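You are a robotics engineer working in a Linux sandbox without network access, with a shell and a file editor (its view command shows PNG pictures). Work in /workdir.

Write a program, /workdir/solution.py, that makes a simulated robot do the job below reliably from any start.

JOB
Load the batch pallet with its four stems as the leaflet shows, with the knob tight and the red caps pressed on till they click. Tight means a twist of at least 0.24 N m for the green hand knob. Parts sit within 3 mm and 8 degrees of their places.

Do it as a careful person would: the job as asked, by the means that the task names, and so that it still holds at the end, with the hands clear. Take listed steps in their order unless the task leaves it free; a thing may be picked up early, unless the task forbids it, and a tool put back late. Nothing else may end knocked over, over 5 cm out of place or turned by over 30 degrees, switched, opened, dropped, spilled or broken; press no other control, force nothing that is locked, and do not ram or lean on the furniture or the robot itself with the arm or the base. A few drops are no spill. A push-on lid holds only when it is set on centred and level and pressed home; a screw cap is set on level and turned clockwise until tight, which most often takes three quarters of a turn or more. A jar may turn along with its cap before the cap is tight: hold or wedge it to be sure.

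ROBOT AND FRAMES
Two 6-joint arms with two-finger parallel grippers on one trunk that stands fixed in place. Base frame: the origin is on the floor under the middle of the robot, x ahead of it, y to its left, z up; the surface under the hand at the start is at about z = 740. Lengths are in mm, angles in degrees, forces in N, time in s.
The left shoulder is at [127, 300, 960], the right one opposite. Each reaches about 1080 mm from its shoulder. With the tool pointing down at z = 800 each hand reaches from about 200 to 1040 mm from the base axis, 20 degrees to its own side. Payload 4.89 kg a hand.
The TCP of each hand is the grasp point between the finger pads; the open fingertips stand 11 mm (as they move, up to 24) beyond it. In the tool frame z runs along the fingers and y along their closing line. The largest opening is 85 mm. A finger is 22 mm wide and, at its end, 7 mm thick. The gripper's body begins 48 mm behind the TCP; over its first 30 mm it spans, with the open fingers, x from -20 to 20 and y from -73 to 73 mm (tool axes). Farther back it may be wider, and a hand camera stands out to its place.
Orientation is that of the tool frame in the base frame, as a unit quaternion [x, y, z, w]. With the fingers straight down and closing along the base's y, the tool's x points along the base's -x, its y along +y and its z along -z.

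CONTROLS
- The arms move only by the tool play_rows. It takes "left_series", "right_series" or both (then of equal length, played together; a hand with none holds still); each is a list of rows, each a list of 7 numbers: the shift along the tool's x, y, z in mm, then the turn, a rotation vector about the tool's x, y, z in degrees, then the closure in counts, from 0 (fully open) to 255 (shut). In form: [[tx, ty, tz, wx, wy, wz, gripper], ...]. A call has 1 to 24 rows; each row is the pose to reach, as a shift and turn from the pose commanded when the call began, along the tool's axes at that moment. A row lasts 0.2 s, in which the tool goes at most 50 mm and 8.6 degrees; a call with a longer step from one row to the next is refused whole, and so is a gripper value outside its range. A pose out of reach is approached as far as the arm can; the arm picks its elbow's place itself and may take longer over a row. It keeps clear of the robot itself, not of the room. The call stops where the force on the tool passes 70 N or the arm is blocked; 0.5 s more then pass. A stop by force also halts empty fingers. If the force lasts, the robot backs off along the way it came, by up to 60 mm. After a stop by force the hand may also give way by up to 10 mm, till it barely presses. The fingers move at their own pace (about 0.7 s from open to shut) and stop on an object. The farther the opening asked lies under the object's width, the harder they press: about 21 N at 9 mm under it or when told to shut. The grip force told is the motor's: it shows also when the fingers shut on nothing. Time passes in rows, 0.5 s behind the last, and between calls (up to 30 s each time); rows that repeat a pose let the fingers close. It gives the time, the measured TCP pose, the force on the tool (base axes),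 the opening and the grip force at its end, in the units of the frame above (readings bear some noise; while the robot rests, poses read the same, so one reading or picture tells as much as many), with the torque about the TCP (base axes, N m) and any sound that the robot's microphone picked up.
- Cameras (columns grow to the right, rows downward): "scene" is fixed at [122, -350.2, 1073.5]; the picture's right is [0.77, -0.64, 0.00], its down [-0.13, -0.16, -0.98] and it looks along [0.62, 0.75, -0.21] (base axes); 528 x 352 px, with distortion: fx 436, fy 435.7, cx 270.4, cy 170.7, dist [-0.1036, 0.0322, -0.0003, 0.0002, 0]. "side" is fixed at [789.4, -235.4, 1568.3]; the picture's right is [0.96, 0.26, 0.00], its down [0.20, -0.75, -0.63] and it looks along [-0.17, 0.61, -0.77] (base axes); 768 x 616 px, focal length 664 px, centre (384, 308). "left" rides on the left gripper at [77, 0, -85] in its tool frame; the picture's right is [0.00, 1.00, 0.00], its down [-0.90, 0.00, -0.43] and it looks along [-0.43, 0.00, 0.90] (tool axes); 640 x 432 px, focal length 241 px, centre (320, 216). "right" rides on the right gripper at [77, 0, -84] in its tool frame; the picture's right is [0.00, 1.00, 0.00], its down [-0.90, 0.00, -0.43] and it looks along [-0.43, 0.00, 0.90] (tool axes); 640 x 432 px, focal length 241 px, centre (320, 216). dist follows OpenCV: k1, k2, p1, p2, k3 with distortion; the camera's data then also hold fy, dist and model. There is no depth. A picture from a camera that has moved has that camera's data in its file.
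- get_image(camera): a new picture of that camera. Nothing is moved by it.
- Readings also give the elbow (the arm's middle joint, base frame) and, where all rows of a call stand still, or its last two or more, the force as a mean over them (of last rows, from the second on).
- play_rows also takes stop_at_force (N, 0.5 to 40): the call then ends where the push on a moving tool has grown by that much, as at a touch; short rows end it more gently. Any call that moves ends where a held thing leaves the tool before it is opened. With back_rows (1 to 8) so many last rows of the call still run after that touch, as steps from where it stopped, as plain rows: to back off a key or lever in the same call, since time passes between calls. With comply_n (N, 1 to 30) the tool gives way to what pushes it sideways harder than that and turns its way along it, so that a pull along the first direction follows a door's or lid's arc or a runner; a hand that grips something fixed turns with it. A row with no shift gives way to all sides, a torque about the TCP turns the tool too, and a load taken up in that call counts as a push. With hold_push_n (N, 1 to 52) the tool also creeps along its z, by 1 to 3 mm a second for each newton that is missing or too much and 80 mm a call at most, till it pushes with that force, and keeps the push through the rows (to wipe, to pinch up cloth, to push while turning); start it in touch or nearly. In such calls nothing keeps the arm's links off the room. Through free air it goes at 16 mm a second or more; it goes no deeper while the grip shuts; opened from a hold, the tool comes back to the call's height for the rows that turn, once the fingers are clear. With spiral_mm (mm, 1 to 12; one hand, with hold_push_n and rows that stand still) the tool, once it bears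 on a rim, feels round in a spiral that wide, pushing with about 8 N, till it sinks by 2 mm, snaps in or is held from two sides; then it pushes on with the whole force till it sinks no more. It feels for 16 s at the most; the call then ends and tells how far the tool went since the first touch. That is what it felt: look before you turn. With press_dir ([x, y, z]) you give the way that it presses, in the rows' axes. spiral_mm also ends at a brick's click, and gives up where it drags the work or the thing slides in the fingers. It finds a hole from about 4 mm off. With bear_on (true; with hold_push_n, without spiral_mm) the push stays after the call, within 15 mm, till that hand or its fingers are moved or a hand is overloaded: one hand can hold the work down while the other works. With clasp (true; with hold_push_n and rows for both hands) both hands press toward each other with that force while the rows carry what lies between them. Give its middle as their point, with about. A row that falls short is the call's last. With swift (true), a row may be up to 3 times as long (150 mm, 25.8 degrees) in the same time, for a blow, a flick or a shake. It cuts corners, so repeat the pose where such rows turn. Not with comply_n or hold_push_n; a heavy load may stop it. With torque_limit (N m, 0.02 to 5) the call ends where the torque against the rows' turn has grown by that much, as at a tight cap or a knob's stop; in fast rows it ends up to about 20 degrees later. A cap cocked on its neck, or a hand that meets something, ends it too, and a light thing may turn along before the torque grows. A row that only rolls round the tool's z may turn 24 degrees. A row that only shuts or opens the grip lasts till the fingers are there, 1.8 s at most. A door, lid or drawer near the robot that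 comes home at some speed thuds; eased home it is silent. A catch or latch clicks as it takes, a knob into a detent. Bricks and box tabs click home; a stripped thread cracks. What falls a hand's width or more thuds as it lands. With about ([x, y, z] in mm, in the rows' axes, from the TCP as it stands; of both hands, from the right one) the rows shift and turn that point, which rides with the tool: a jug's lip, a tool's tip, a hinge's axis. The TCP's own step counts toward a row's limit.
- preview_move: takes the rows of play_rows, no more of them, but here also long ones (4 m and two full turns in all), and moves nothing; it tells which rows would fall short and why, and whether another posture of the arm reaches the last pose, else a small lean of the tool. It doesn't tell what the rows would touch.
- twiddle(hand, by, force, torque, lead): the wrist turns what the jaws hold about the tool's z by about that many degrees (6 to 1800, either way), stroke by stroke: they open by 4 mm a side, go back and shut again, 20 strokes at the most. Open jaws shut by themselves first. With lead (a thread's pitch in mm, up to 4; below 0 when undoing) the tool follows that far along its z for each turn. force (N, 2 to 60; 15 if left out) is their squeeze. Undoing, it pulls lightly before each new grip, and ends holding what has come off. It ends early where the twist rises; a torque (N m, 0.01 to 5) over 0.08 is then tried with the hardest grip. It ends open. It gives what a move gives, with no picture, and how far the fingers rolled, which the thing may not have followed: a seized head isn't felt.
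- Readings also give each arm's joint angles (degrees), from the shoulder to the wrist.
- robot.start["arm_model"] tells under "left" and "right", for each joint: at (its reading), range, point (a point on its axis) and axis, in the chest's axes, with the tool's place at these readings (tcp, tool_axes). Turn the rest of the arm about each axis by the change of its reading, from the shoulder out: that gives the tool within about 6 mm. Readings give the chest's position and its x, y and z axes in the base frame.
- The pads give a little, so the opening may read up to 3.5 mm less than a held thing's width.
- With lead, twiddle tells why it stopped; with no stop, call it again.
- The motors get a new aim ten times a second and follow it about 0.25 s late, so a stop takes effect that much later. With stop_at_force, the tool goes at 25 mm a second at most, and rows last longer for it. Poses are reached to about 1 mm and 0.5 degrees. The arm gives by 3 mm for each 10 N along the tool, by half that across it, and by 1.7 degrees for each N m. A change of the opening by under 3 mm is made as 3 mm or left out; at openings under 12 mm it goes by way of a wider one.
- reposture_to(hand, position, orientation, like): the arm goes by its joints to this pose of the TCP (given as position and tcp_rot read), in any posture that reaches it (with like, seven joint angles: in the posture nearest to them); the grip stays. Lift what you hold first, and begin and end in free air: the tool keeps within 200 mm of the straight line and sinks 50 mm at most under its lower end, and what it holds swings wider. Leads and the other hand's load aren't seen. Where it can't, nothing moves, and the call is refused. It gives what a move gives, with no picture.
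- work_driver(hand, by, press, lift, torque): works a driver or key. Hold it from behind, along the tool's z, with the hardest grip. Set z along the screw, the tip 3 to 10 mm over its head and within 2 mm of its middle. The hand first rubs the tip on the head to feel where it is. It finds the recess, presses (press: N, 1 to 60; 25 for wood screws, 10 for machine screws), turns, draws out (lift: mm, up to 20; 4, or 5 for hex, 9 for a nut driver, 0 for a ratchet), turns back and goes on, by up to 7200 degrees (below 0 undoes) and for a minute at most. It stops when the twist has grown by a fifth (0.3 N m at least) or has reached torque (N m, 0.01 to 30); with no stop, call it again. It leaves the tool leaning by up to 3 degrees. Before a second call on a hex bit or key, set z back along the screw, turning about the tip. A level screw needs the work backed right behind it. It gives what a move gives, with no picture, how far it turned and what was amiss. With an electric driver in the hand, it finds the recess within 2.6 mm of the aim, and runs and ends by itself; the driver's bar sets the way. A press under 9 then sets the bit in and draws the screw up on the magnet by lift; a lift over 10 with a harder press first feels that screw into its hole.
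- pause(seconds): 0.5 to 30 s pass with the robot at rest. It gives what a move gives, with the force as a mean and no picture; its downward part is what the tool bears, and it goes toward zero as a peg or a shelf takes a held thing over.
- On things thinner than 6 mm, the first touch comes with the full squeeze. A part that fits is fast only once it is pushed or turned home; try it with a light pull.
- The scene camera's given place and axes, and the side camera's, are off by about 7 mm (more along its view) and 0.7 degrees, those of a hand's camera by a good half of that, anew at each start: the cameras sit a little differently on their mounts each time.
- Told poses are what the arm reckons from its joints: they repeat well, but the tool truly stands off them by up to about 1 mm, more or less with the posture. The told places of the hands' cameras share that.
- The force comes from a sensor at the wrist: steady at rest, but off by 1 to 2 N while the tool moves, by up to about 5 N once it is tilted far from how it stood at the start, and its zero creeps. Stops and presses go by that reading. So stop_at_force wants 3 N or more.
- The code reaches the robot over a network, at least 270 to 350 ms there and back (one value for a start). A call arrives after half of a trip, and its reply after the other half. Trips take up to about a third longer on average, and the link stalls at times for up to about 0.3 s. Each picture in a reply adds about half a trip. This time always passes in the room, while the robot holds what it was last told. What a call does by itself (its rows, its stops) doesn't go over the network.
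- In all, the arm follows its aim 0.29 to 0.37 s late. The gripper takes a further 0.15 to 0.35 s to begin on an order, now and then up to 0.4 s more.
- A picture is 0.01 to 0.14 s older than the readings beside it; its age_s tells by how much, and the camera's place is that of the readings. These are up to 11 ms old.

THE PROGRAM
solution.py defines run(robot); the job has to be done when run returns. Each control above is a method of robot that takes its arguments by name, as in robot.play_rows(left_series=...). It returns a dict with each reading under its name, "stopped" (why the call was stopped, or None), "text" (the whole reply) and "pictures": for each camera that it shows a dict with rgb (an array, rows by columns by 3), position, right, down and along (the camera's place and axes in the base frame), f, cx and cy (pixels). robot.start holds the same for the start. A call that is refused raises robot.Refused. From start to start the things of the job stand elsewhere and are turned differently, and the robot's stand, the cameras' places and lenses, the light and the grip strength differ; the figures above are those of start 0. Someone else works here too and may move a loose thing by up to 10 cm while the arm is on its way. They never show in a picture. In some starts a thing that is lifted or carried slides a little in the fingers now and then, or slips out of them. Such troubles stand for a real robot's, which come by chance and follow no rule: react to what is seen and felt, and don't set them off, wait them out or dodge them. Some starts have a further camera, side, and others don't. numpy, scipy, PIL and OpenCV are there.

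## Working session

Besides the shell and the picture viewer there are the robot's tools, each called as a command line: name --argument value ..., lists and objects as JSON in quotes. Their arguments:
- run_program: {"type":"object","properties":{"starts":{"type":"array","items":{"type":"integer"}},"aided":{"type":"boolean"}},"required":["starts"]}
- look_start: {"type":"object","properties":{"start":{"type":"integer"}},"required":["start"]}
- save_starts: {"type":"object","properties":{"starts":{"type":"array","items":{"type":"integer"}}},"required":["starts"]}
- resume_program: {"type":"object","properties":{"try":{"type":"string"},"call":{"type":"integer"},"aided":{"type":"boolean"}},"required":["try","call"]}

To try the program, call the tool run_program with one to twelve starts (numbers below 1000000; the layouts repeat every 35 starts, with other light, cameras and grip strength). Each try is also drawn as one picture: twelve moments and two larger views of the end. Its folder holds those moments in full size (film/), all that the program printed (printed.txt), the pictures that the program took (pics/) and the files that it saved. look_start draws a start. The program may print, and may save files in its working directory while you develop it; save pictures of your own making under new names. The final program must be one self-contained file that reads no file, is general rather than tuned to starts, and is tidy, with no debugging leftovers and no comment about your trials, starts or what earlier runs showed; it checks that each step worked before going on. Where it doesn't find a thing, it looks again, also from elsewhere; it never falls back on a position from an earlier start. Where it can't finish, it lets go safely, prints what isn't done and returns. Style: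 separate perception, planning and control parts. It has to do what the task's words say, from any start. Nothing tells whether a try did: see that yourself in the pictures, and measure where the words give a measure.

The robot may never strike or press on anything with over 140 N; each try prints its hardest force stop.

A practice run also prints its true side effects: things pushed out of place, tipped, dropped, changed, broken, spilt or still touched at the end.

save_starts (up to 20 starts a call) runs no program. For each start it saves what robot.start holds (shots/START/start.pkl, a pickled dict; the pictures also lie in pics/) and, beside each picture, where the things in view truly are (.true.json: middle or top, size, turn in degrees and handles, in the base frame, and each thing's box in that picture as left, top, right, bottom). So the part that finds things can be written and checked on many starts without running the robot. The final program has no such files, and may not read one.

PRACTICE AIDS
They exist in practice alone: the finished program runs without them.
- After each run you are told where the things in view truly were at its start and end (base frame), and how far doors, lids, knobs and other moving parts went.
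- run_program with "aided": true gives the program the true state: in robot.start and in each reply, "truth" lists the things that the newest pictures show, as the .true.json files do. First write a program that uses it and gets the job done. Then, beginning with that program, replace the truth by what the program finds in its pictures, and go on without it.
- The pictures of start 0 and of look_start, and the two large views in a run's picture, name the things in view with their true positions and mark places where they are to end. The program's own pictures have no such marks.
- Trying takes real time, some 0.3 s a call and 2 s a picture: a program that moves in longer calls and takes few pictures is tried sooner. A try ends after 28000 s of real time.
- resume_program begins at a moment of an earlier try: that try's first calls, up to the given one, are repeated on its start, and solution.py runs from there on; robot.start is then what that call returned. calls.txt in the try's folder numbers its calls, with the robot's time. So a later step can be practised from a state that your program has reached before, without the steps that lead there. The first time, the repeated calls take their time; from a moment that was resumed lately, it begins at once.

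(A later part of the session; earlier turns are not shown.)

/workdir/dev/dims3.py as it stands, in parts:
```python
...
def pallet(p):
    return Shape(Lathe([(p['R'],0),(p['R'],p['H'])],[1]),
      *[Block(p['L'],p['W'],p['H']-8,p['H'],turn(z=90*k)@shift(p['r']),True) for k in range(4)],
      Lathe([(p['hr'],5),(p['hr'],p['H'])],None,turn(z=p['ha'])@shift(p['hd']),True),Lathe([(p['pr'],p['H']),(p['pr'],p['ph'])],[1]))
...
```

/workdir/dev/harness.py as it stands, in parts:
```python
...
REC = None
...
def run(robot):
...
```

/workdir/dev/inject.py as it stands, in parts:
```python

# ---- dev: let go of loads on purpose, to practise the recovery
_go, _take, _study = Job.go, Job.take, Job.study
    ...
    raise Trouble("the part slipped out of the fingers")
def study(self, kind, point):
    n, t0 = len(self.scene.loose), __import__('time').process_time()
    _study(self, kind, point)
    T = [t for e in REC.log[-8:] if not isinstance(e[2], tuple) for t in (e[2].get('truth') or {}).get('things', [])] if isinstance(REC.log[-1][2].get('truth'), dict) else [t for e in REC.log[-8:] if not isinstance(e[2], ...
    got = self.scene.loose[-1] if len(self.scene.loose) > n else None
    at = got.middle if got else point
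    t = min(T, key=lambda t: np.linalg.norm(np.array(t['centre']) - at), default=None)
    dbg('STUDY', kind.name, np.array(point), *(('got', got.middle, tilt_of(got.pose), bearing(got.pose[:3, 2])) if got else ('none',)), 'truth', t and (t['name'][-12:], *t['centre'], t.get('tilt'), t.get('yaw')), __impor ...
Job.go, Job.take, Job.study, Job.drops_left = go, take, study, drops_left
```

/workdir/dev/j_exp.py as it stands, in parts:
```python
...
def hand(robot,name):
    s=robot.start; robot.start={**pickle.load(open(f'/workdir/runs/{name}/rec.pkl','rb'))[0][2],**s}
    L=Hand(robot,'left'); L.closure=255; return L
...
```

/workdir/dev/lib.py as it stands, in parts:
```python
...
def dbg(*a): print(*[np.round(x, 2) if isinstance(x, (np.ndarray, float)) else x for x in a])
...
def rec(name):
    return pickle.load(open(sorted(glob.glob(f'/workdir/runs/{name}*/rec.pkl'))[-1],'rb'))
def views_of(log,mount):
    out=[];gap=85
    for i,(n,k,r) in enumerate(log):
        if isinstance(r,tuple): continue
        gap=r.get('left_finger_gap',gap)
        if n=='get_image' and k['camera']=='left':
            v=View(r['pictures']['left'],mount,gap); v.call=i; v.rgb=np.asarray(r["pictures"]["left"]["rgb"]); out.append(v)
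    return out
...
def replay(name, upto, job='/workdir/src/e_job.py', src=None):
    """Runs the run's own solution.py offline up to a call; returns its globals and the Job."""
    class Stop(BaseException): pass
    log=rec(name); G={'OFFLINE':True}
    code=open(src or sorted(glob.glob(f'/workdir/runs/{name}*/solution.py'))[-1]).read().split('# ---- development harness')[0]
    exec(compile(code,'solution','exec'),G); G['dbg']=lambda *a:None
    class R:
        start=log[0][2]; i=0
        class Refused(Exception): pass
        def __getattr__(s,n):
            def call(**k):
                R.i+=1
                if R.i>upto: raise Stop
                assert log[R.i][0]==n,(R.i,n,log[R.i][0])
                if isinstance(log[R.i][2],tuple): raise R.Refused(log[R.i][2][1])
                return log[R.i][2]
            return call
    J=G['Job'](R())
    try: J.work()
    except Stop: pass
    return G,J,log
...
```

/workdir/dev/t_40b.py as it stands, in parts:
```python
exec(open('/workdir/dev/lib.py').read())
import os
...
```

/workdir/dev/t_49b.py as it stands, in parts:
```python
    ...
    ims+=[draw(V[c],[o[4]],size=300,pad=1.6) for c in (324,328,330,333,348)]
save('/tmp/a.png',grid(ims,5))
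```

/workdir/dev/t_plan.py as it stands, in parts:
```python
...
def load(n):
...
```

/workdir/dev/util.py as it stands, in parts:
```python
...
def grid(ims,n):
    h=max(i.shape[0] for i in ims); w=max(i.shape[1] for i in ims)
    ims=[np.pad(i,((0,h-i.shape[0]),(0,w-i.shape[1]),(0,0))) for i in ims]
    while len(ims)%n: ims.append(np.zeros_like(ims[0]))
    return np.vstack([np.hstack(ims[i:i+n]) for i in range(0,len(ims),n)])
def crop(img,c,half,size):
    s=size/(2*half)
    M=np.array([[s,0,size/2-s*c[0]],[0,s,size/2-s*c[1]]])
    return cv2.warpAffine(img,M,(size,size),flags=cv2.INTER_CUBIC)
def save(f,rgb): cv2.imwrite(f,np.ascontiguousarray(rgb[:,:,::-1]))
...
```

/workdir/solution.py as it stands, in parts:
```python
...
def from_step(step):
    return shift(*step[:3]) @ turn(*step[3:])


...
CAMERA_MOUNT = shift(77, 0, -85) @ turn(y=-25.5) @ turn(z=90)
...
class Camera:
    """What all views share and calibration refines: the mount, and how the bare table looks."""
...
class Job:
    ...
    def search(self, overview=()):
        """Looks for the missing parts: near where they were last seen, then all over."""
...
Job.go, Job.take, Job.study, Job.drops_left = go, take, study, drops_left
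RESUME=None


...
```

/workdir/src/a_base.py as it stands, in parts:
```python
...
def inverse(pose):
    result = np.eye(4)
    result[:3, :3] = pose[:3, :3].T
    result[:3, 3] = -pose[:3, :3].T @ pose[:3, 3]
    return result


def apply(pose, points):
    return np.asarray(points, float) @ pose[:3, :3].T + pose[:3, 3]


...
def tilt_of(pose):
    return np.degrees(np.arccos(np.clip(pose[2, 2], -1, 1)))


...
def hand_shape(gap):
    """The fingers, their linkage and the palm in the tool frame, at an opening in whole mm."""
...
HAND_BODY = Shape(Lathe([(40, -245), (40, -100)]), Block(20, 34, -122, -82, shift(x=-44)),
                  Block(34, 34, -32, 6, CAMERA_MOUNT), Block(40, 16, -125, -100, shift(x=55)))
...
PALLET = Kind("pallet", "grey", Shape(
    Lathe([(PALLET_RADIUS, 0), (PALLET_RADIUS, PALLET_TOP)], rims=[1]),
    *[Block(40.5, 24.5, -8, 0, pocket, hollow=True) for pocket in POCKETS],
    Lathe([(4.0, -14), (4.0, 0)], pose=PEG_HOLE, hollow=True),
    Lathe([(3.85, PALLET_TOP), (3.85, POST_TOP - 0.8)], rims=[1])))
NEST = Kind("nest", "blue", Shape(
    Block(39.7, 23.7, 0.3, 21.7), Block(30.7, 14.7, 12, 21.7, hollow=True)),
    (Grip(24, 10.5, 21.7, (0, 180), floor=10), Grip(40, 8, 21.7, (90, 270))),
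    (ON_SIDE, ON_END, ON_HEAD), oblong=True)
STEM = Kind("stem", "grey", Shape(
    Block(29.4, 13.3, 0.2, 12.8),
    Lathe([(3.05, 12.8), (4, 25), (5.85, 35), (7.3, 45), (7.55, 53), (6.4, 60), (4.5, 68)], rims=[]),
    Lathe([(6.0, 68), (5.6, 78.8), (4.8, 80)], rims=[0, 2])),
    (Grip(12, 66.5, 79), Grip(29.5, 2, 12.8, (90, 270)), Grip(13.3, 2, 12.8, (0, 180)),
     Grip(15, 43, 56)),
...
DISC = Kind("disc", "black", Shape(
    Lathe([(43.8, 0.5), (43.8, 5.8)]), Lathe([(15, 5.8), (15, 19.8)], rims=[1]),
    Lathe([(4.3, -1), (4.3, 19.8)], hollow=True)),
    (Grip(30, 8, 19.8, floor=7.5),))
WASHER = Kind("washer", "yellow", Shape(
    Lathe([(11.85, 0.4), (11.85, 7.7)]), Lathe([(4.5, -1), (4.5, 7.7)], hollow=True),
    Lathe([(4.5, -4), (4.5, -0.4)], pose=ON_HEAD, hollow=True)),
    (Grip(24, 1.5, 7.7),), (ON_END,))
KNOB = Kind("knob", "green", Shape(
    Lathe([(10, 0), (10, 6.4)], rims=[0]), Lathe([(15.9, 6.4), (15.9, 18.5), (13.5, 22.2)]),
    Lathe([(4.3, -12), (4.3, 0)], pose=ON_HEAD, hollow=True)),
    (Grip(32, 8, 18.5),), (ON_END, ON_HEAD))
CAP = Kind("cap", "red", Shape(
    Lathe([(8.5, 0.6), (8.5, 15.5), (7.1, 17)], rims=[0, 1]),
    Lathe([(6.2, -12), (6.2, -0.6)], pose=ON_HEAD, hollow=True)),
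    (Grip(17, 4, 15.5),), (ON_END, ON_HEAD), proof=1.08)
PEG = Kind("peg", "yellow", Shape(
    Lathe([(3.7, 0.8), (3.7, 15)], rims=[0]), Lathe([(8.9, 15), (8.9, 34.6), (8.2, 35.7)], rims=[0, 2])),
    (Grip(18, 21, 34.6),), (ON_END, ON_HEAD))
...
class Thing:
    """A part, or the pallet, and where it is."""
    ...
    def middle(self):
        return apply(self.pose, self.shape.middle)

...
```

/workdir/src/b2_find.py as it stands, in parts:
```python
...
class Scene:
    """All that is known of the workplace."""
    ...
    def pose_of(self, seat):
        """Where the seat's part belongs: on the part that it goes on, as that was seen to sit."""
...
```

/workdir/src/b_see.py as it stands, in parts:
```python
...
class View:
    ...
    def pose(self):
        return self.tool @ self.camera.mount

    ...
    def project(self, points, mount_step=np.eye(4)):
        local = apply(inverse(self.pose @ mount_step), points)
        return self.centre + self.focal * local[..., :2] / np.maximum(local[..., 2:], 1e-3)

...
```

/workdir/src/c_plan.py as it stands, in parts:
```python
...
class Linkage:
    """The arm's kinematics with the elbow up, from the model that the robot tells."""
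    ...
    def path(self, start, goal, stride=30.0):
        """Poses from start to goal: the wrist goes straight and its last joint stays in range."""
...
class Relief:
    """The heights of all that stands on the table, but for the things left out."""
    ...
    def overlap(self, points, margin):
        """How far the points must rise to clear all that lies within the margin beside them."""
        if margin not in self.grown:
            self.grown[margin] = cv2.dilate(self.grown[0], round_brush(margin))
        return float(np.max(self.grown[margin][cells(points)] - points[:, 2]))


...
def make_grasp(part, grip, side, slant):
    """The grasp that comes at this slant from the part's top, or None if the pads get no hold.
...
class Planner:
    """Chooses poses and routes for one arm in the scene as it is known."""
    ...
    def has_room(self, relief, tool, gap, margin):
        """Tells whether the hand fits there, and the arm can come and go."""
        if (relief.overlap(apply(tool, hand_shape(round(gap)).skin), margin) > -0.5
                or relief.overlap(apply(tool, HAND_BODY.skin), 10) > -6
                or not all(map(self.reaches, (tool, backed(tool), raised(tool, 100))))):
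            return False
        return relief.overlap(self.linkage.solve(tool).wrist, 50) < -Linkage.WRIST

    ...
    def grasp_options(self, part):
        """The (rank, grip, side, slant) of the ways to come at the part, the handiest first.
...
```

```bash
cd /workdir; cat > dev/drops.sh <<'E'
#!/bin/bash
for d in /workdir/runs/$1*; do echo "== $(basename $d) $(grep cpu $d/log.txt)"
grep -E "DROP|STUDY|TROUBLE|Traceback|Error|leans|down at" $d/log.txt | grep -v "slipped out" | sed "s/from pallet/p/; s/\.[0-9]\b//g; s/\.00//g" | uniq -f1 | cut -c1-${2:-125} | head -${3:-60}
done
E
chmod +x dev/drops.sh; dev/drops.sh 023
```

```text
== 023_start17 [538] cpu 736.7
[46] DROP nest 1 12 [600 534 817] p 141 0
[69] STUDY nest [586 586 751] got [586 586 751] 0 0 truth [ue stem nest 586 587 751 0 -86] 6
[96] DROP nest 5 11 [699 452 816] p 65 0
[118] STUDY nest [670 543 751] got [670 543 751] 0 0 truth [ue stem nest 669 544 751 0 153] 5
[160] DROP nest 3 13 [601 587 817] p 190 0
[182] STUDY nest [601 664 751] got [602 664 751] 0 0 truth [ue stem nest 601 664 751 0 178] 5
[227] DROP stem 3 11 [653 294 939] p 109 0
[249]    leans stem [621 315 751] 100 0.72/535
[249] STUDY stem [622 319 751] got [621 315 751] 100 161 truth [blasted stem 620 315 752 99 84] 59
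[278] DROP stem 9 17 [679 350 951] p 58 0
[301] STUDY stem [746 327 747] got [746 326 747] 89 39 truth [blasted stem 746 327 747 89 -50] 5
[314] down at -0.03
[326] STUDY stem [740 539 780] got [740 539 780] 0 0 truth [blasted stem 739 540 780 0 -78] 5
[346] TROUBLE there is no room to take the stem
[369]    leans stem [621 315 751] 100 0.75/542
[369] STUDY stem [622 316 751] got [621 315 751] 100 161 truth [blasted stem 620 315 752 99 84] 57
[369] TROUBLE there is no room to take the stem
[393]    leans stem [621 316 751] 100 0.73/536
[393] STUDY stem [622 318 751] got [621 316 751] 100 161 truth [blasted stem 620 315 752 99 84] 54
[393] TROUBLE there is no room to take the stem
[417]    leans stem [621 315 751] 100 0.74/537
[417] STUDY stem [622 319 751] got [621 315 751] 100 161 truth [blasted stem 620 315 752 99 84] 56
[417] TROUBLE there is no room to take the stem
[441]    leans stem [621 315 751] 100 0.74/539
[441] STUDY stem [622 316 747] got [621 315 751] 100 161 truth [blasted stem 620 315 752 99 84] 54
[441] TROUBLE there is no room to take the stem
[465]    leans stem [621 315 751] 100 0.73/533
[465] STUDY stem [622 319 751] got [621 315 751] 100 161 truth [blasted stem 620 315 752 99 84] 57
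[465] TROUBLE there is no room to take the stem
[489]    leans stem [621 315 751] 100 0.73/539
[489] STUDY stem [623 315 747] got [621 315 751] 100 161 truth [blasted stem 620 315 752 99 84] 55
[489] TROUBLE there is no room to take the stem
[513]    leans stem [621 315 751] 100 0.70/536
[513] STUDY stem [622 319 751] got [621 315 751] 100 161 truth [blasted stem 620 315 752 99 84] 55
[513] TROUBLE there is no room to take the stem
[537]    leans stem [621 315 752] 99 0.76/526
[537] STUDY stem [622 318 751] got [621 315 752] 99 162 truth [blasted stem 620 315 752 99 84] 56
== 023_start18 [1138] cpu 204.2
[46] DROP nest 2 9 [507 338 816] p 78 0
[68] STUDY nest [526 300 751] got [526 300 751] 0 0 truth [ue stem nest 526 301 751 0 10] 7
[97] DROP nest 7 15 [568 469 866] p 67 0
[120] STUDY nest [587 526 751] got [587 527 751] 0 0 truth [ue stem nest 587 527 751 0 87] 5
[146] DROP nest 4 15 [567 616 815] p 206 0
[169] STUDY nest [559 684 751] got [559 684 751] 0 0 truth [ue stem nest 559 685 751 0 78] 6
[196] down at 0.48
[208] STUDY nest [479 120 751] got [479 119 751] 0 0 truth [ue stem nest 478 120 751 0 100] 5
[218] DROP nest 8 25 [498 262 817] p 154 0
[240] STUDY nest [530 313 751] got [530 314 751] 0 0 truth [ue stem nest 529 314 751 0 176] 6
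[252] down at 0.12
[264] STUDY nest [480 119 751] none truth [ue stem nest 479 120 751 0 100] 6
[280] STUDY cap [483 210 748] got [483 210 748] 180 -0 truth [ masking cap 483 211 748 0 -56] 2
[352] STUDY stem [776 378 780] got [776 378 780] 0 0 truth [blasted stem 775 379 780 0 -93] 5
[380] DROP stem 8 14 [581 370 880] p 66 0
[402] STUDY stem [577 311 780] got [576 311 780] 0 0 truth [blasted stem 576 312 780 0 150] 5
[430] DROP stem 8 15 [549 384 951] p 34 0
[453] STUDY stem [628 372 751] none truth [blasted stem 628 373 751 98 46] 6
[469] STUDY disc [700 417 750] got [700 417 750] 0 0 truth [k clamp disc 699 418 750 0 -82] 1.19
[483] down at 0.10
[495] STUDY stem [640 539 780] got [641 539 780] 0 0 truth [blasted stem 640 540 780 0 161] 5
[558] DROP knob 1 9 [510 500 892] p 89 0
[581] STUDY knob [519 537 756] got [519 537 756] 90 -13 truth [ue stem nest 525 469 765 0 -85] 2
[594] down at -0.05
[606] STUDY knob [599 580 751] got [599 580 751] 0 0 truth [ue stem nest 525 469 765 0 -85] 2
[667] DROP cap 3 17 [707 154 810] p 313 0
[689] STUDY cap [739 69 748] got [738 69 748] 180 0.09 truth [ masking cap 738 70 748 180 37] 2
[719] down at 1.68
[731] STUDY cap [480 119 750] got [480 120 749] 90 0.28 truth [ masking cap 479 121 749 90 -90] 2
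[744] down at 1.21
[756] STUDY cap [480 120 750] got [480 119 748] 0 0 truth [ masking cap 480 120 748 0 -76] 2
[766] DROP cap 8 15 [560 342 893] p 76 0
[788] STUDY cap [536 294 748] got [535 294 748] 0 0 truth [ masking cap 535 295 748 0 -104] 2
[818] down at -0.55
[830] STUDY cap [500 80 748] got [501 77 749] 90 -159 truth [ masking cap 501 78 748 90 110] 1.75
[843] down at -0.05
[855] STUDY cap [499 80 748] got [499 79 748] 180 -0.01 truth [ masking cap 499 80 748 0 125] 2
[868] down at 1.80
[880] STUDY cap [500 80 752] got [493 80 748] 180 0 truth [ masking cap 492 81 748 0 108] 2
[893] down at 1.62
[905] STUDY cap [500 79 752] got [491 78 748] 180 0.01 truth [ masking cap 491 79 748 0 101] 2
[918] down at 1.39
[930] STUDY cap [500 80 752] got [491 81 748] 180 0.03 truth [ masking cap 491 82 748 0 87] 2
[943] down at 1.27
[955] STUDY cap [500 79 752] got [489 81 748] 180 0.02 truth [ masking cap 489 82 748 0 73] 2
[968] down at 1.44
[980] STUDY cap [480 80 752] got [471 82 748] 0 0 truth [ masking cap 470 83 748 0 52] 2
[990] DROP cap 10 17 [515 385 893] p 31 0
[1012] STUDY cap [485 236 749] got [485 236 749] 90 -98 truth [ masking cap 485 237 749 90 -10] 1.88
[1025] down at -0.20
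[1037] STUDY cap [480 120 748] got [480 120 748] 0 0 truth [ masking cap 479 121 748 0 -26] 2
[1065] DROP peg 6 20 [623 202 827] p 230 0
[1087]    leans peg [547 212 750] 89 0.87/359
[1087] STUDY peg [547 212 749] got [547 212 750] 89 48 truth [ow batch peg 547 213 749 90 138] 4
[1100] down at 0.35
[1112]    leans peg [481 119 759] 0.34 0.91/333
[1112] STUDY peg [480 119 758] got [481 119 759] 0.34 -62 truth [ow batch peg 481 120 758 0 89] 4
== 023_start19 [974] cpu 252.7
[47] DROP nest 4 10 [736 342 816] p 64 0
[69] STUDY nest [691 344 751] got [691 343 751] 0 0 truth [ue stem nest 693 344 751 0 119] 7
[111] DROP nest 8 16 [703 529 820] p 154 0
[134] STUDY nest [662 588 751] got [662 587 751] 0 0 truth [ue stem nest 664 588 751 0 73] 6
[162] down at 0.32
[174] STUDY nest [559 440 751] got [559 440 751] 0 0 truth [ue stem nest 561 441 751 0 100] 6
[199] DROP stem 2 20 [652 294 873] p 158 0
[222] STUDY stem [648 244 747] got [650 245 747] 89 -64 truth [blasted stem 652 245 747 89 26] 5
[251] DROP stem 2 15 [728 180 873] p 217 0
[274]    leans stem [690 82 751] 98 0.68/779
[274] STUDY stem [691 81 751] got [690 82 751] 97 -108 truth [blasted stem 692 82 751 98 72] 66
[299] TROUBLE the stem didn't go into its seat
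[310] down at 0.15
[322] STUDY stem [560 440 780] got [560 441 780] 0 0 truth [blasted stem 562 441 780 0 179] 5
[356] down at -0.06
[368] STUDY stem [540 220 780] none truth [blasted stem 542 220 780 0 100] 5
[384]    leans cap [672 249 746] 40 0.19/225
[384] STUDY cap [677 252 748] none truth [ masking cap 679 253 748 0 -129] 3
[400] STUDY cap [632 181 748] got [633 181 748] 0 0 truth [ masking cap 634 181 748 0 -132] 2
[409] DROP stem 15 26 [697 377 881] p 80 0
[431] STUDY stem [672 352 780] got [671 352 780] 0 0 truth [blasted stem 673 352 780 0 -4] 5
[463] down at 1.07
[475] STUDY stem [540 220 781] got [540 219 780] 0 0 truth [blasted stem 543 220 780 0 1] 5
[485] DROP stem 4 12 [641 311 873] p 157 0
[507] STUDY stem [534 288 747] got [534 288 747] 89 -173 truth [blasted stem 536 288 747 89 97] 6
[520] down at -3
[532] STUDY stem [520 279 776] got [520 280 780] 0 0 truth [blasted stem 522 280 780 0 100] 5
[559] DROP disc 2 10 [768 487 891] p 95 0
[581] STUDY disc [768 538 750] got [768 538 750] 0 0 truth [k clamp disc 769 538 750 0 -99] 1.22
[630] down at 0.04
[642] STUDY knob [520 520 751] got [520 520 751] 0 0 truth [ue stem nest 723 382 765 0 -169] 2
[692] DROP cap 4 12 [718 268 836] p 136 0
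[714] STUDY cap [685 247 749] got [685 248 749] 90 96 truth [ masking cap 687 248 749 90 -173] 2
[780] down at 0.29
[792] STUDY cap [539 220 749] got [539 220 748] 0 0 truth [ masking cap 541 220 748 0 -47] 1.93
[802] DROP cap 4 13 [629 300 828] p 172 0
[824] STUDY cap [607 238 748] got [607 238 748] 180 0.18 truth [ masking cap 609 238 749 180 68] 2
[837] down at 0.31
[849] STUDY cap [540 220 749] got [539 220 749] 90 -179 truth [ masking cap 541 220 749 90 90] 2
[862] down at 0.09
[874] STUDY cap [540 220 748] got [539 220 748] 0 0 truth [ masking cap 541 221 748 0 148] 2
[901] DROP peg 5 11 [737 314 849] p 86 0
[924] STUDY peg [732 273 749] got [732 273 749] 90 -108 truth [ow batch peg 734 274 749 90 162] 2
[936] down at 1.25
[948]    leans peg [539 220 759] 0.14 0.89/358
[948] STUDY peg [540 220 759] got [539 220 759] 0.14 -151 truth [ow batch peg 541 220 758 0 31] 4
== 023_start21 [454] cpu 141.1
[111] DROP stem 5 10 [686 314 880] p 76 0
[133] STUDY stem [621 310 747] got [620 309 747] 89 130 truth [blasted stem 620 309 747 89 41] 5
[161] DROP stem 5 14 [646 292 939] p 105 0
[183] STUDY peg [534 221 749] got [534 221 749] 90 -145 truth [ow batch peg 534 222 749 90 125] 2
[193] STUDY stem [543 292 751] got [542 291 751] 97 141 truth [blasted stem 542 291 751 98 -39] 5
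[227] down at 0.35
[239] STUDY stem [539 479 780] got [538 479 780] 0 0 truth [blasted stem 538 479 780 0 -160] 5
[258] TROUBLE there is no room to take the stem
[281] STUDY stem [619 309 747] got [620 309 747] 89 130 truth [blasted stem 620 309 747 89 41] 7
[281] TROUBLE there is no room to take the stem
[306] STUDY stem [619 308 747] got [620 309 747] 89 130 truth [blasted stem 620 309 747 89 41] 6
[306] TROUBLE there is no room to take the stem
[330] STUDY stem [621 309 747] got [620 309 747] 89 130 truth [blasted stem 620 309 747 89 41] 5
[330] TROUBLE there is no room to take the stem
[354] STUDY stem [621 310 747] got [620 309 747] 89 130 truth [blasted stem 620 309 747 89 41] 6
[354] TROUBLE there is no room to take the stem
[379] STUDY stem [619 309 747] got [620 309 747] 89 130 truth [blasted stem 620 309 747 89 41] 6
[379] TROUBLE there is no room to take the stem
[403] STUDY stem [621 310 747] got [620 309 747] 89 130 truth [blasted stem 620 309 747 89 41] 6
[403] TROUBLE there is no room to take the stem
[428] STUDY stem [619 309 747] got [620 309 747] 89 130 truth [blasted stem 620 309 747 89 41] 6
[428] TROUBLE there is no room to take the stem
[453] STUDY stem [620 309 747] got [620 309 747] 89 130 truth [blasted stem 620 309 747 89 41] 6
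```

```bash
cd /workdir; cat > dev/collect.py <<'E'
"""collect.py run... : replays runs and stores each study's inputs in /workdir/dev/cases"""
exec(open('/workdir/dev/lib.py').read())
import os
os.makedirs('/workdir/dev/cases',exist_ok=True)
for name in sys.argv[1:]:
    log=rec(name); cam=Camera()
    txt=open(glob.glob(f'/workdir/runs/{name}*/log.txt')[0]).read()
    import re
    m=re.search(r'calib \S+ \[(.*?)\]',txt); mount=CAMERA_MOUNT@from_step([float(x) for x in m.group(1).split()])
    print(name,m.group(1))
E
python3 - <<'E'
s=open('/workdir/dev/inject.py').read()
s=s.replace('''def study(self, kind, point):
    n, t0 = len(self.scene.loose), __import__('time').process_time()
''','''def dump(self, tag, **more):
    sc = self.scene
    _pk.dump(dict(call=len(REC.log) - 1, mount=self.hand.camera.mount, wood=self.hand.camera.wood, pallet=sc.pallet.pose, shelf=sc.shelf,
                  loose=[(t.kind.name, t.pose) for t in sc.loose], seats=[(s.part and s.part.pose, s.done) for s in sc.seats], **more),
             open(f'state_{len(REC.log) - 1:04d}_{tag}.pkl', 'wb'))
    import zlib
    open('floor.z', 'wb').write(zlib.compress(_pk.dumps(sc.floor.__dict__)))
def study(self, kind, point):
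    n, t0 = list(self.scene.loose), __import__('time').process_time()
    first = len(REC.log)
''').replace('''    got = self.scene.loose[-1] if len(self.scene.loose) > n else None
''','''    got = self.scene.loose[-1] if self.scene.loose and self.scene.loose[-1] not in n else None
''').replace('''    dbg('STUDY',''','''    dump(self, 'study', kind=kind.name, point=point, first=first, got=got and got.pose, truth=t)
    dbg('STUDY',''').replace("t and (t['name'][-12:]","t and (t['name'][-4:]")
open('/workdir/dev/inject.py','w').write(s)
E
cat > dev/cases.py <<'E'
"""Replays old injected runs offline, with the dumping study wrapper."""
exec(open('/workdir/dev/lib.py').read())
import os
for name in sys.argv[1:]:
    d=glob.glob(f'/workdir/runs/{name}*')[0]; os.chdir(d)
    log=rec(name); code=open('solution.py').read()
    job=code[:code.index('# ---- dev: let go')]+open('/workdir/dev/inject.py').read()+'RESUME=None\n'+open('/workdir/dev/harness.py').read()
    G={'OFFLINE':True}; exec(compile(job,'s','exec'),G); G['_out']=open('/dev/null','w')
    class Stop(BaseException): pass
    class R:
        start=log[0][2]; i=0
        class Refused(Exception): pass
        def __getattr__(s,n):
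            def call(**k):
                R.i+=1
                if R.i>=min(len(log),int(os.environ.get('UPTO',9999))): raise Stop
                return log[R.i][2]
            return call
    G['REC']=G['_Rec'](R())
    try: G['_run'](G['REC'])
    except Stop: pass
E
(UPTO=350 python3 dev/cases.py 023_start17 >/dev/null; UPTO=260 python3 dev/cases.py 023_start21 > /dev/null;  python3 dev/cases.py 023_start19 > /dev/null) & python3 dev/cases.py 023_start18 >/dev/null; wait; ls runs/023*/state* | wc -l
```

```text
61
```

```bash
cd /workdir; cat >> dev/lib.py <<'E'
KINDS={k.name:k for k in (PALLET,NEST,STEM,DISC,WASHER,KNOB,CAP,PEG)}
_logs={}
def case(f):
    """A dumped state: (dict, scene, camera, the study's views)."""
    import os,zlib
    D=pickle.load(open(f,'rb')); d=os.path.dirname(f)
    if d not in _logs: _logs.clear(); _logs[d]=pickle.load(open(d+'/rec.pkl','rb'))
    log=_logs[d]; cam=Camera(); cam.mount=D['mount']; cam.wood=D['wood']
    sc=Scene(); sc.pallet=Thing(PALLET,D['pallet']); sc.shelf=D['shelf']; sc.loose=[Thing(KINDS[n],p) for n,p in D['loose']]
    for s,(p,done) in zip(sc.seats,D['seats']): s.part=None if p is None else Thing(s.kind,p); s.done=done
    sc.floor.__dict__.update(pickle.loads(zlib.decompress(open(d+'/floor.z','rb').read())))
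    first=D.get('first',D['call']); views=views_of(log[first-1:D['call']+1],cam)
    for v in views: v.call+=first-1
    D['start']=log[0][2]; D['name']=d[-11:]+f"@{D['call']}"
    return D,sc,cam,[v for v in views if v.call>=first]
def cases(pat,kind=None):
    for f in sorted(glob.glob(f'/workdir/runs/{pat}*/state_*_study.pkl')):
        if kind is None or pickle.load(open(f,'rb'))['kind']==kind: yield case(f)
E
cat > dev/t_caps.py <<'E'
exec(open('/workdir/dev/lib.py').read())
ims=[]
for D,sc,cam,views in cases('023','cap'):
    if D['got'] is None: continue
    t=Thing(CAP,D['got'])
    if len(ims)>=48: break
    if D['truth']['tilt']==90 and len(ims)>20: continue
    for v in views[:4]:
        s=np.linalg.norm(v.eye-t.middle)/v.focal
        im=crop(v.rgb,v.project(t.middle[None])[0],17/s,200).copy()
        cv2.putText(im,f"{D['call']} t{D['truth']['tilt']} g{tilt_of(t.pose):.0f}",(5,15),0,.5,(0,255,0),1); ims.append(im)
save('/tmp/a.png',grid(ims,8))
E
python3 dev/t_caps.py
```

```text
(no output)
```

View /tmp/a.png

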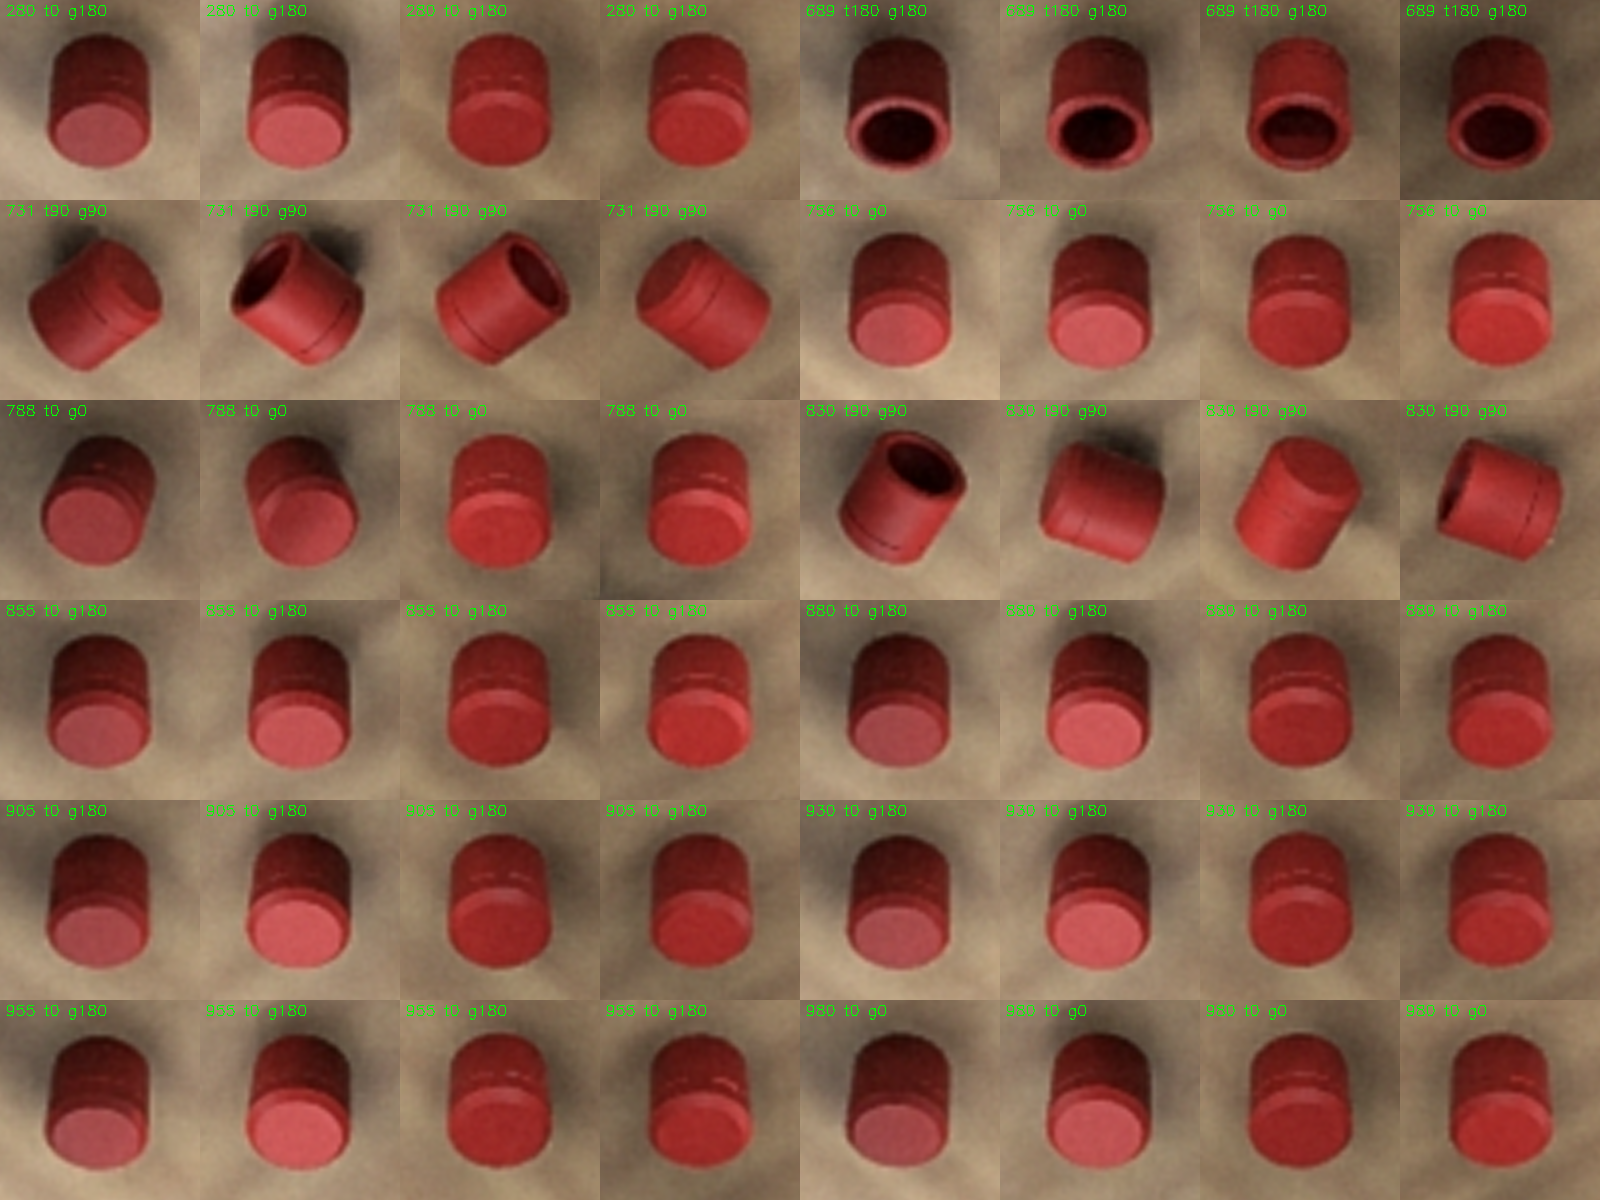

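```bash
cd /workdir; grep -v "sits\|assembly\|evidence" runs/023_start18/log.txt | awk -F'[][]' '($2>=689 && $2<=731) || ($2>=806 && $2<=880)' | cut -c1-110; grep vanished runs/023*/log.txt | cut -c1-100; cat > dev/t_room.py <<'E'
exec(open('/workdir/dev/lib.py').read())
for f in ('023_start17/state_0249','023_start21/state_0133'):
    D,sc,cam,views=case(f'/workdir/runs/{f}_study.pkl')
    if f[9:11]=='21': sc.seats[7].part=None
    P=Planner(Linkage(D['start'],'left'),sc); part=sc.loose[-1]
    print(part.kind.name,part.middle,[s.part is not None for s in sc.seats[:8]])
    for fin in ([None],[1]):
        if fin[0]:
            for s in sc.seats[4:7]: s.part=Thing(STEM,sc.pose_of(s))
        rel=Relief(sc,[part]); out=[]
        for rank,grip,side,slant in P.grasp_options(part):
            g=make_grasp(part,grip,side,slant)
            if g:
                tool=part.pose@inverse(g.held); sk=apply(tool,hand_shape(round(grip.width+9)).skin)
                out.append((round(rel.overlap(sk,2),1),round(rel.overlap(apply(tool,HAND_BODY.skin),10),1),rank,grip.width,side,slant,P.has_room(rel,tool,grip.width+9,2)))
        print(len(out),sorted(out)[:6])
    if f[9:11]=='17': ims=[v.rgb for v in views[:2]]
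    else: ims+=[v.rgb for v in views[:2]]
save('/tmp/a.png',grid(ims,2))
E
python3 dev/t_room.py
```

```text
[689]    rests cap [738.8 69.3 748.7] 180.0 0.96/364 True
[689] STUDY cap [739.1 69.3 748.7] got [738.8 69.3 748.7] 180.0 0.09 truth [ masking cap 738.0 70.0 748.0 180 
[689] loose [('cap', [484.0, 211.0, 749.0], 180), ('cap', [739.0, 69.0, 749.0], 180)]
[689] pick cap [844.3 111.5 748.7] [15.0 [0.00 -0.00]] 34 True
[693]    part cap 0.95/59 [0.29 0.10 0.00 0.00 0.00 0.03]
[696] grip 17.2 30.2 [-1.1, -0.5, 0.0]
[697]    in hand 0.84 0.96/45 [0.40 -0.18 0.06 -0.00 -0.31 0.01]
[697] insert cap [45.4 [-0.22 0.22]]
[700]    in hand 0.99 0.99/44 [-0.03 -0.02 -0.01 0.00 0.08 -0.03]
[702] peck 0.61 [-0.7, -0.3, 0.4] None
[702] height 0.61
[703] press 23.0 None snap [535.2 359.2 857.4] [-2.8, -1.5, 19.8]
[704] eased [535.1 359.2 857.0] [1.2, 1.0, 5.0]
[707] pick cap [483.6 210.8 748.7] [15.0 [7.8 -29.0]] 34 False
[710]    part cap 0.83/84 [0.55 0.03 0.00 -0.00 0.00 -0.01]
[713] grip 16.8 29.4 [-2.3, -0.5, -0.2]
[714]    in hand 0.60 0.69/80 [0.54 -0.07 -0.03 0.00 -1.50 0.63]
[714] set down [488.9 120.0 748.7] 90.0
[716]    in hand 0.67 0.65/80 [0.11 -0.07 -0.02 -0.00 -0.92 0.57]
[719] down at 1.68
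[731]    rests cap [480.2 120.8 749.0] 90.0 0.83/309 True
[731] STUDY cap [480.2 119.8 750.5] got [480.2 120.8 749.0] 90.0 0.28 truth [ masking cap 479.0 121.0 749.0 90
[731] pick cap [480.2 120.8 749.0] [0.28 [-0.24 50.0]] 34 False
[806] pick cap [738.8 69.3 748.7] [-14.9 [-7.7 -29.0]] 34 False
[809]    part cap 1.00/84 [-0.86 -0.19 0.00 -0.00 0.00 -0.01]
[812] grip 16.8 29.6 [-1.5, -0.5, -1.2]
[813]    in hand 0.80 0.86/80 [0.03 -0.13 -0.06 0.00 0.08 1.21]
[813] set down [508.4 83.0 748.7] 90.0
[815]    in hand 0.72 0.73/80 [0.16 -0.02 -0.02 -0.00 -0.79 0.23]
[818] down at -0.55
[830]    rests cap [501.7 77.5 749.0] 90.0 0.83/314 True
[830] STUDY cap [500.7 80.8 748.1] got [501.7 77.5 749.0] 90.0 -159.2 truth [ masking cap 501.0 78.0 748.0 90 
[830] pick cap [501.7 77.5 749.0] [20.8 [14.2 -37.4]] 34 False
[834]    part cap 0.84/57 [0.00 0.04 0.30 0.24 -0.00 -0.00]
[837] grip 16.4 30.2 [-3.7, -0.7, 0.3]
[838]    in hand 0.71 1.00/36 [0.18 -0.13 -0.98 -0.00 -0.44 1.13]
[838] set down [500.1 80.0 739.9] 0.00
[840]    in hand 0.97 0.97/36 [0.02 -0.04 0.11 0.00 0.27 0.35]
[843] down at -0.05
[855]    rests cap [499.4 79.6 748.7] 180.0 0.79/362 True
[855] STUDY cap [499.8 80.0 748.6] got [499.4 79.6 748.7] 180.0 -0.01 truth [ masking cap 499.0 80.0 748.0 0 1
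[855] pick cap [499.4 79.6 748.7] [15.0 [7.8 -29.0]] 34 False
[859]    part cap 0.83/84 [0.89 -0.09 0.00 -0.00 0.00 -0.01]
[862] grip 16.8 29.7 [-2.6, -0.4, -0.7]
[863]    in hand 0.62 0.69/80 [0.57 -0.07 -0.02 0.00 -1.51 0.59]
[863] set down [504.3 80.0 758.7] 151.5
[865]    in hand 0.64 0.62/80 [0.15 -0.03 -0.22 0.00 -0.30 0.22]
[868] down at 1.80
[880]    rests cap [493.2 80.3 748.7] 180.0 0.82/360 True
[880] STUDY cap [500.5 80.0 752.8] got [493.2 80.3 748.7] 180.0 0.00 truth [ masking cap 492.0 81.0 748.0 0 10
[880] pick cap [493.2 80.3 748.7] [15.0 [7.8 -29.0]] 34 False
runs/023_start18/log.txt:[258]    vanished cap [484.5 212.1 748.7] 0.33/72
runs/023_start18/log.txt:[449]    vanished disc [696.1 415.8 750.1] 0.27/277
runs/023_start19/log.txt:[368]    vanished cap [675.1 252.9 748.7] 0.22/56
runs/023_start21/log.txt:[165]    vanished peg [559.9 236.5 758.0] 0.13/42
stem [621.65990178 315.91780702 751.25084699] [True, True, True, True, True, False, False, False]
106 [(11.0, -69.5, 3, 15, 120, 100, False), (11.0, -65.0, 3, 15, 300, -100, False), (11.1, -53.8, 3, 15, 120, 120, False), (11.1, -34.7, 3, 15, 300, -120, False), (11.2, -64.5, 3, 15, 120, 110, False), (11.2, -50.7, 3, 15, 300, -110, False)]
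106 [(11.0, -69.5, 3, 15, 120, 100, False), (11.0, -65.0, 3, 15, 300, -100, False), (11.1, -53.8, 3, 15, 120, 120, False), (11.1, -34.7, 3, 15, 300, -120, False), (11.2, -64.5, 3, 15, 120, 110, False), (11.2, -50.7, 3, 15, 300, -110, False)]
stem [620.47197822 309.47403782 747.84533819] [True, True, True, True, False, False, False, False]
86 [(8.5, 13.2, 3, 29.5, 90, 150, False), (8.5, 49.2, 3, 29.5, 270, -150, False), (10.2, -97.1, 3, 15, 75, 90, False), (10.2, -69.9, 3, 15, 255, -90, False), (11.4, -96.4, 3, 12, 255, -80, False), (11.4, -94.3, 3, 12, 75, 100, False)]
86 [(8.5, 13.2, 3, 29.5, 90, 150, False), (8.5, 49.2, 3, 29.5, 270, -150, False), (10.2, -97.1, 3, 15, 75, 90, False), (10.2, -69.9, 3, 15, 255, -90, False), (11.4, -96.4, 3, 12, 255, -80, False), (11.4, -94.3, 3, 12, 75, 100, False)]
```

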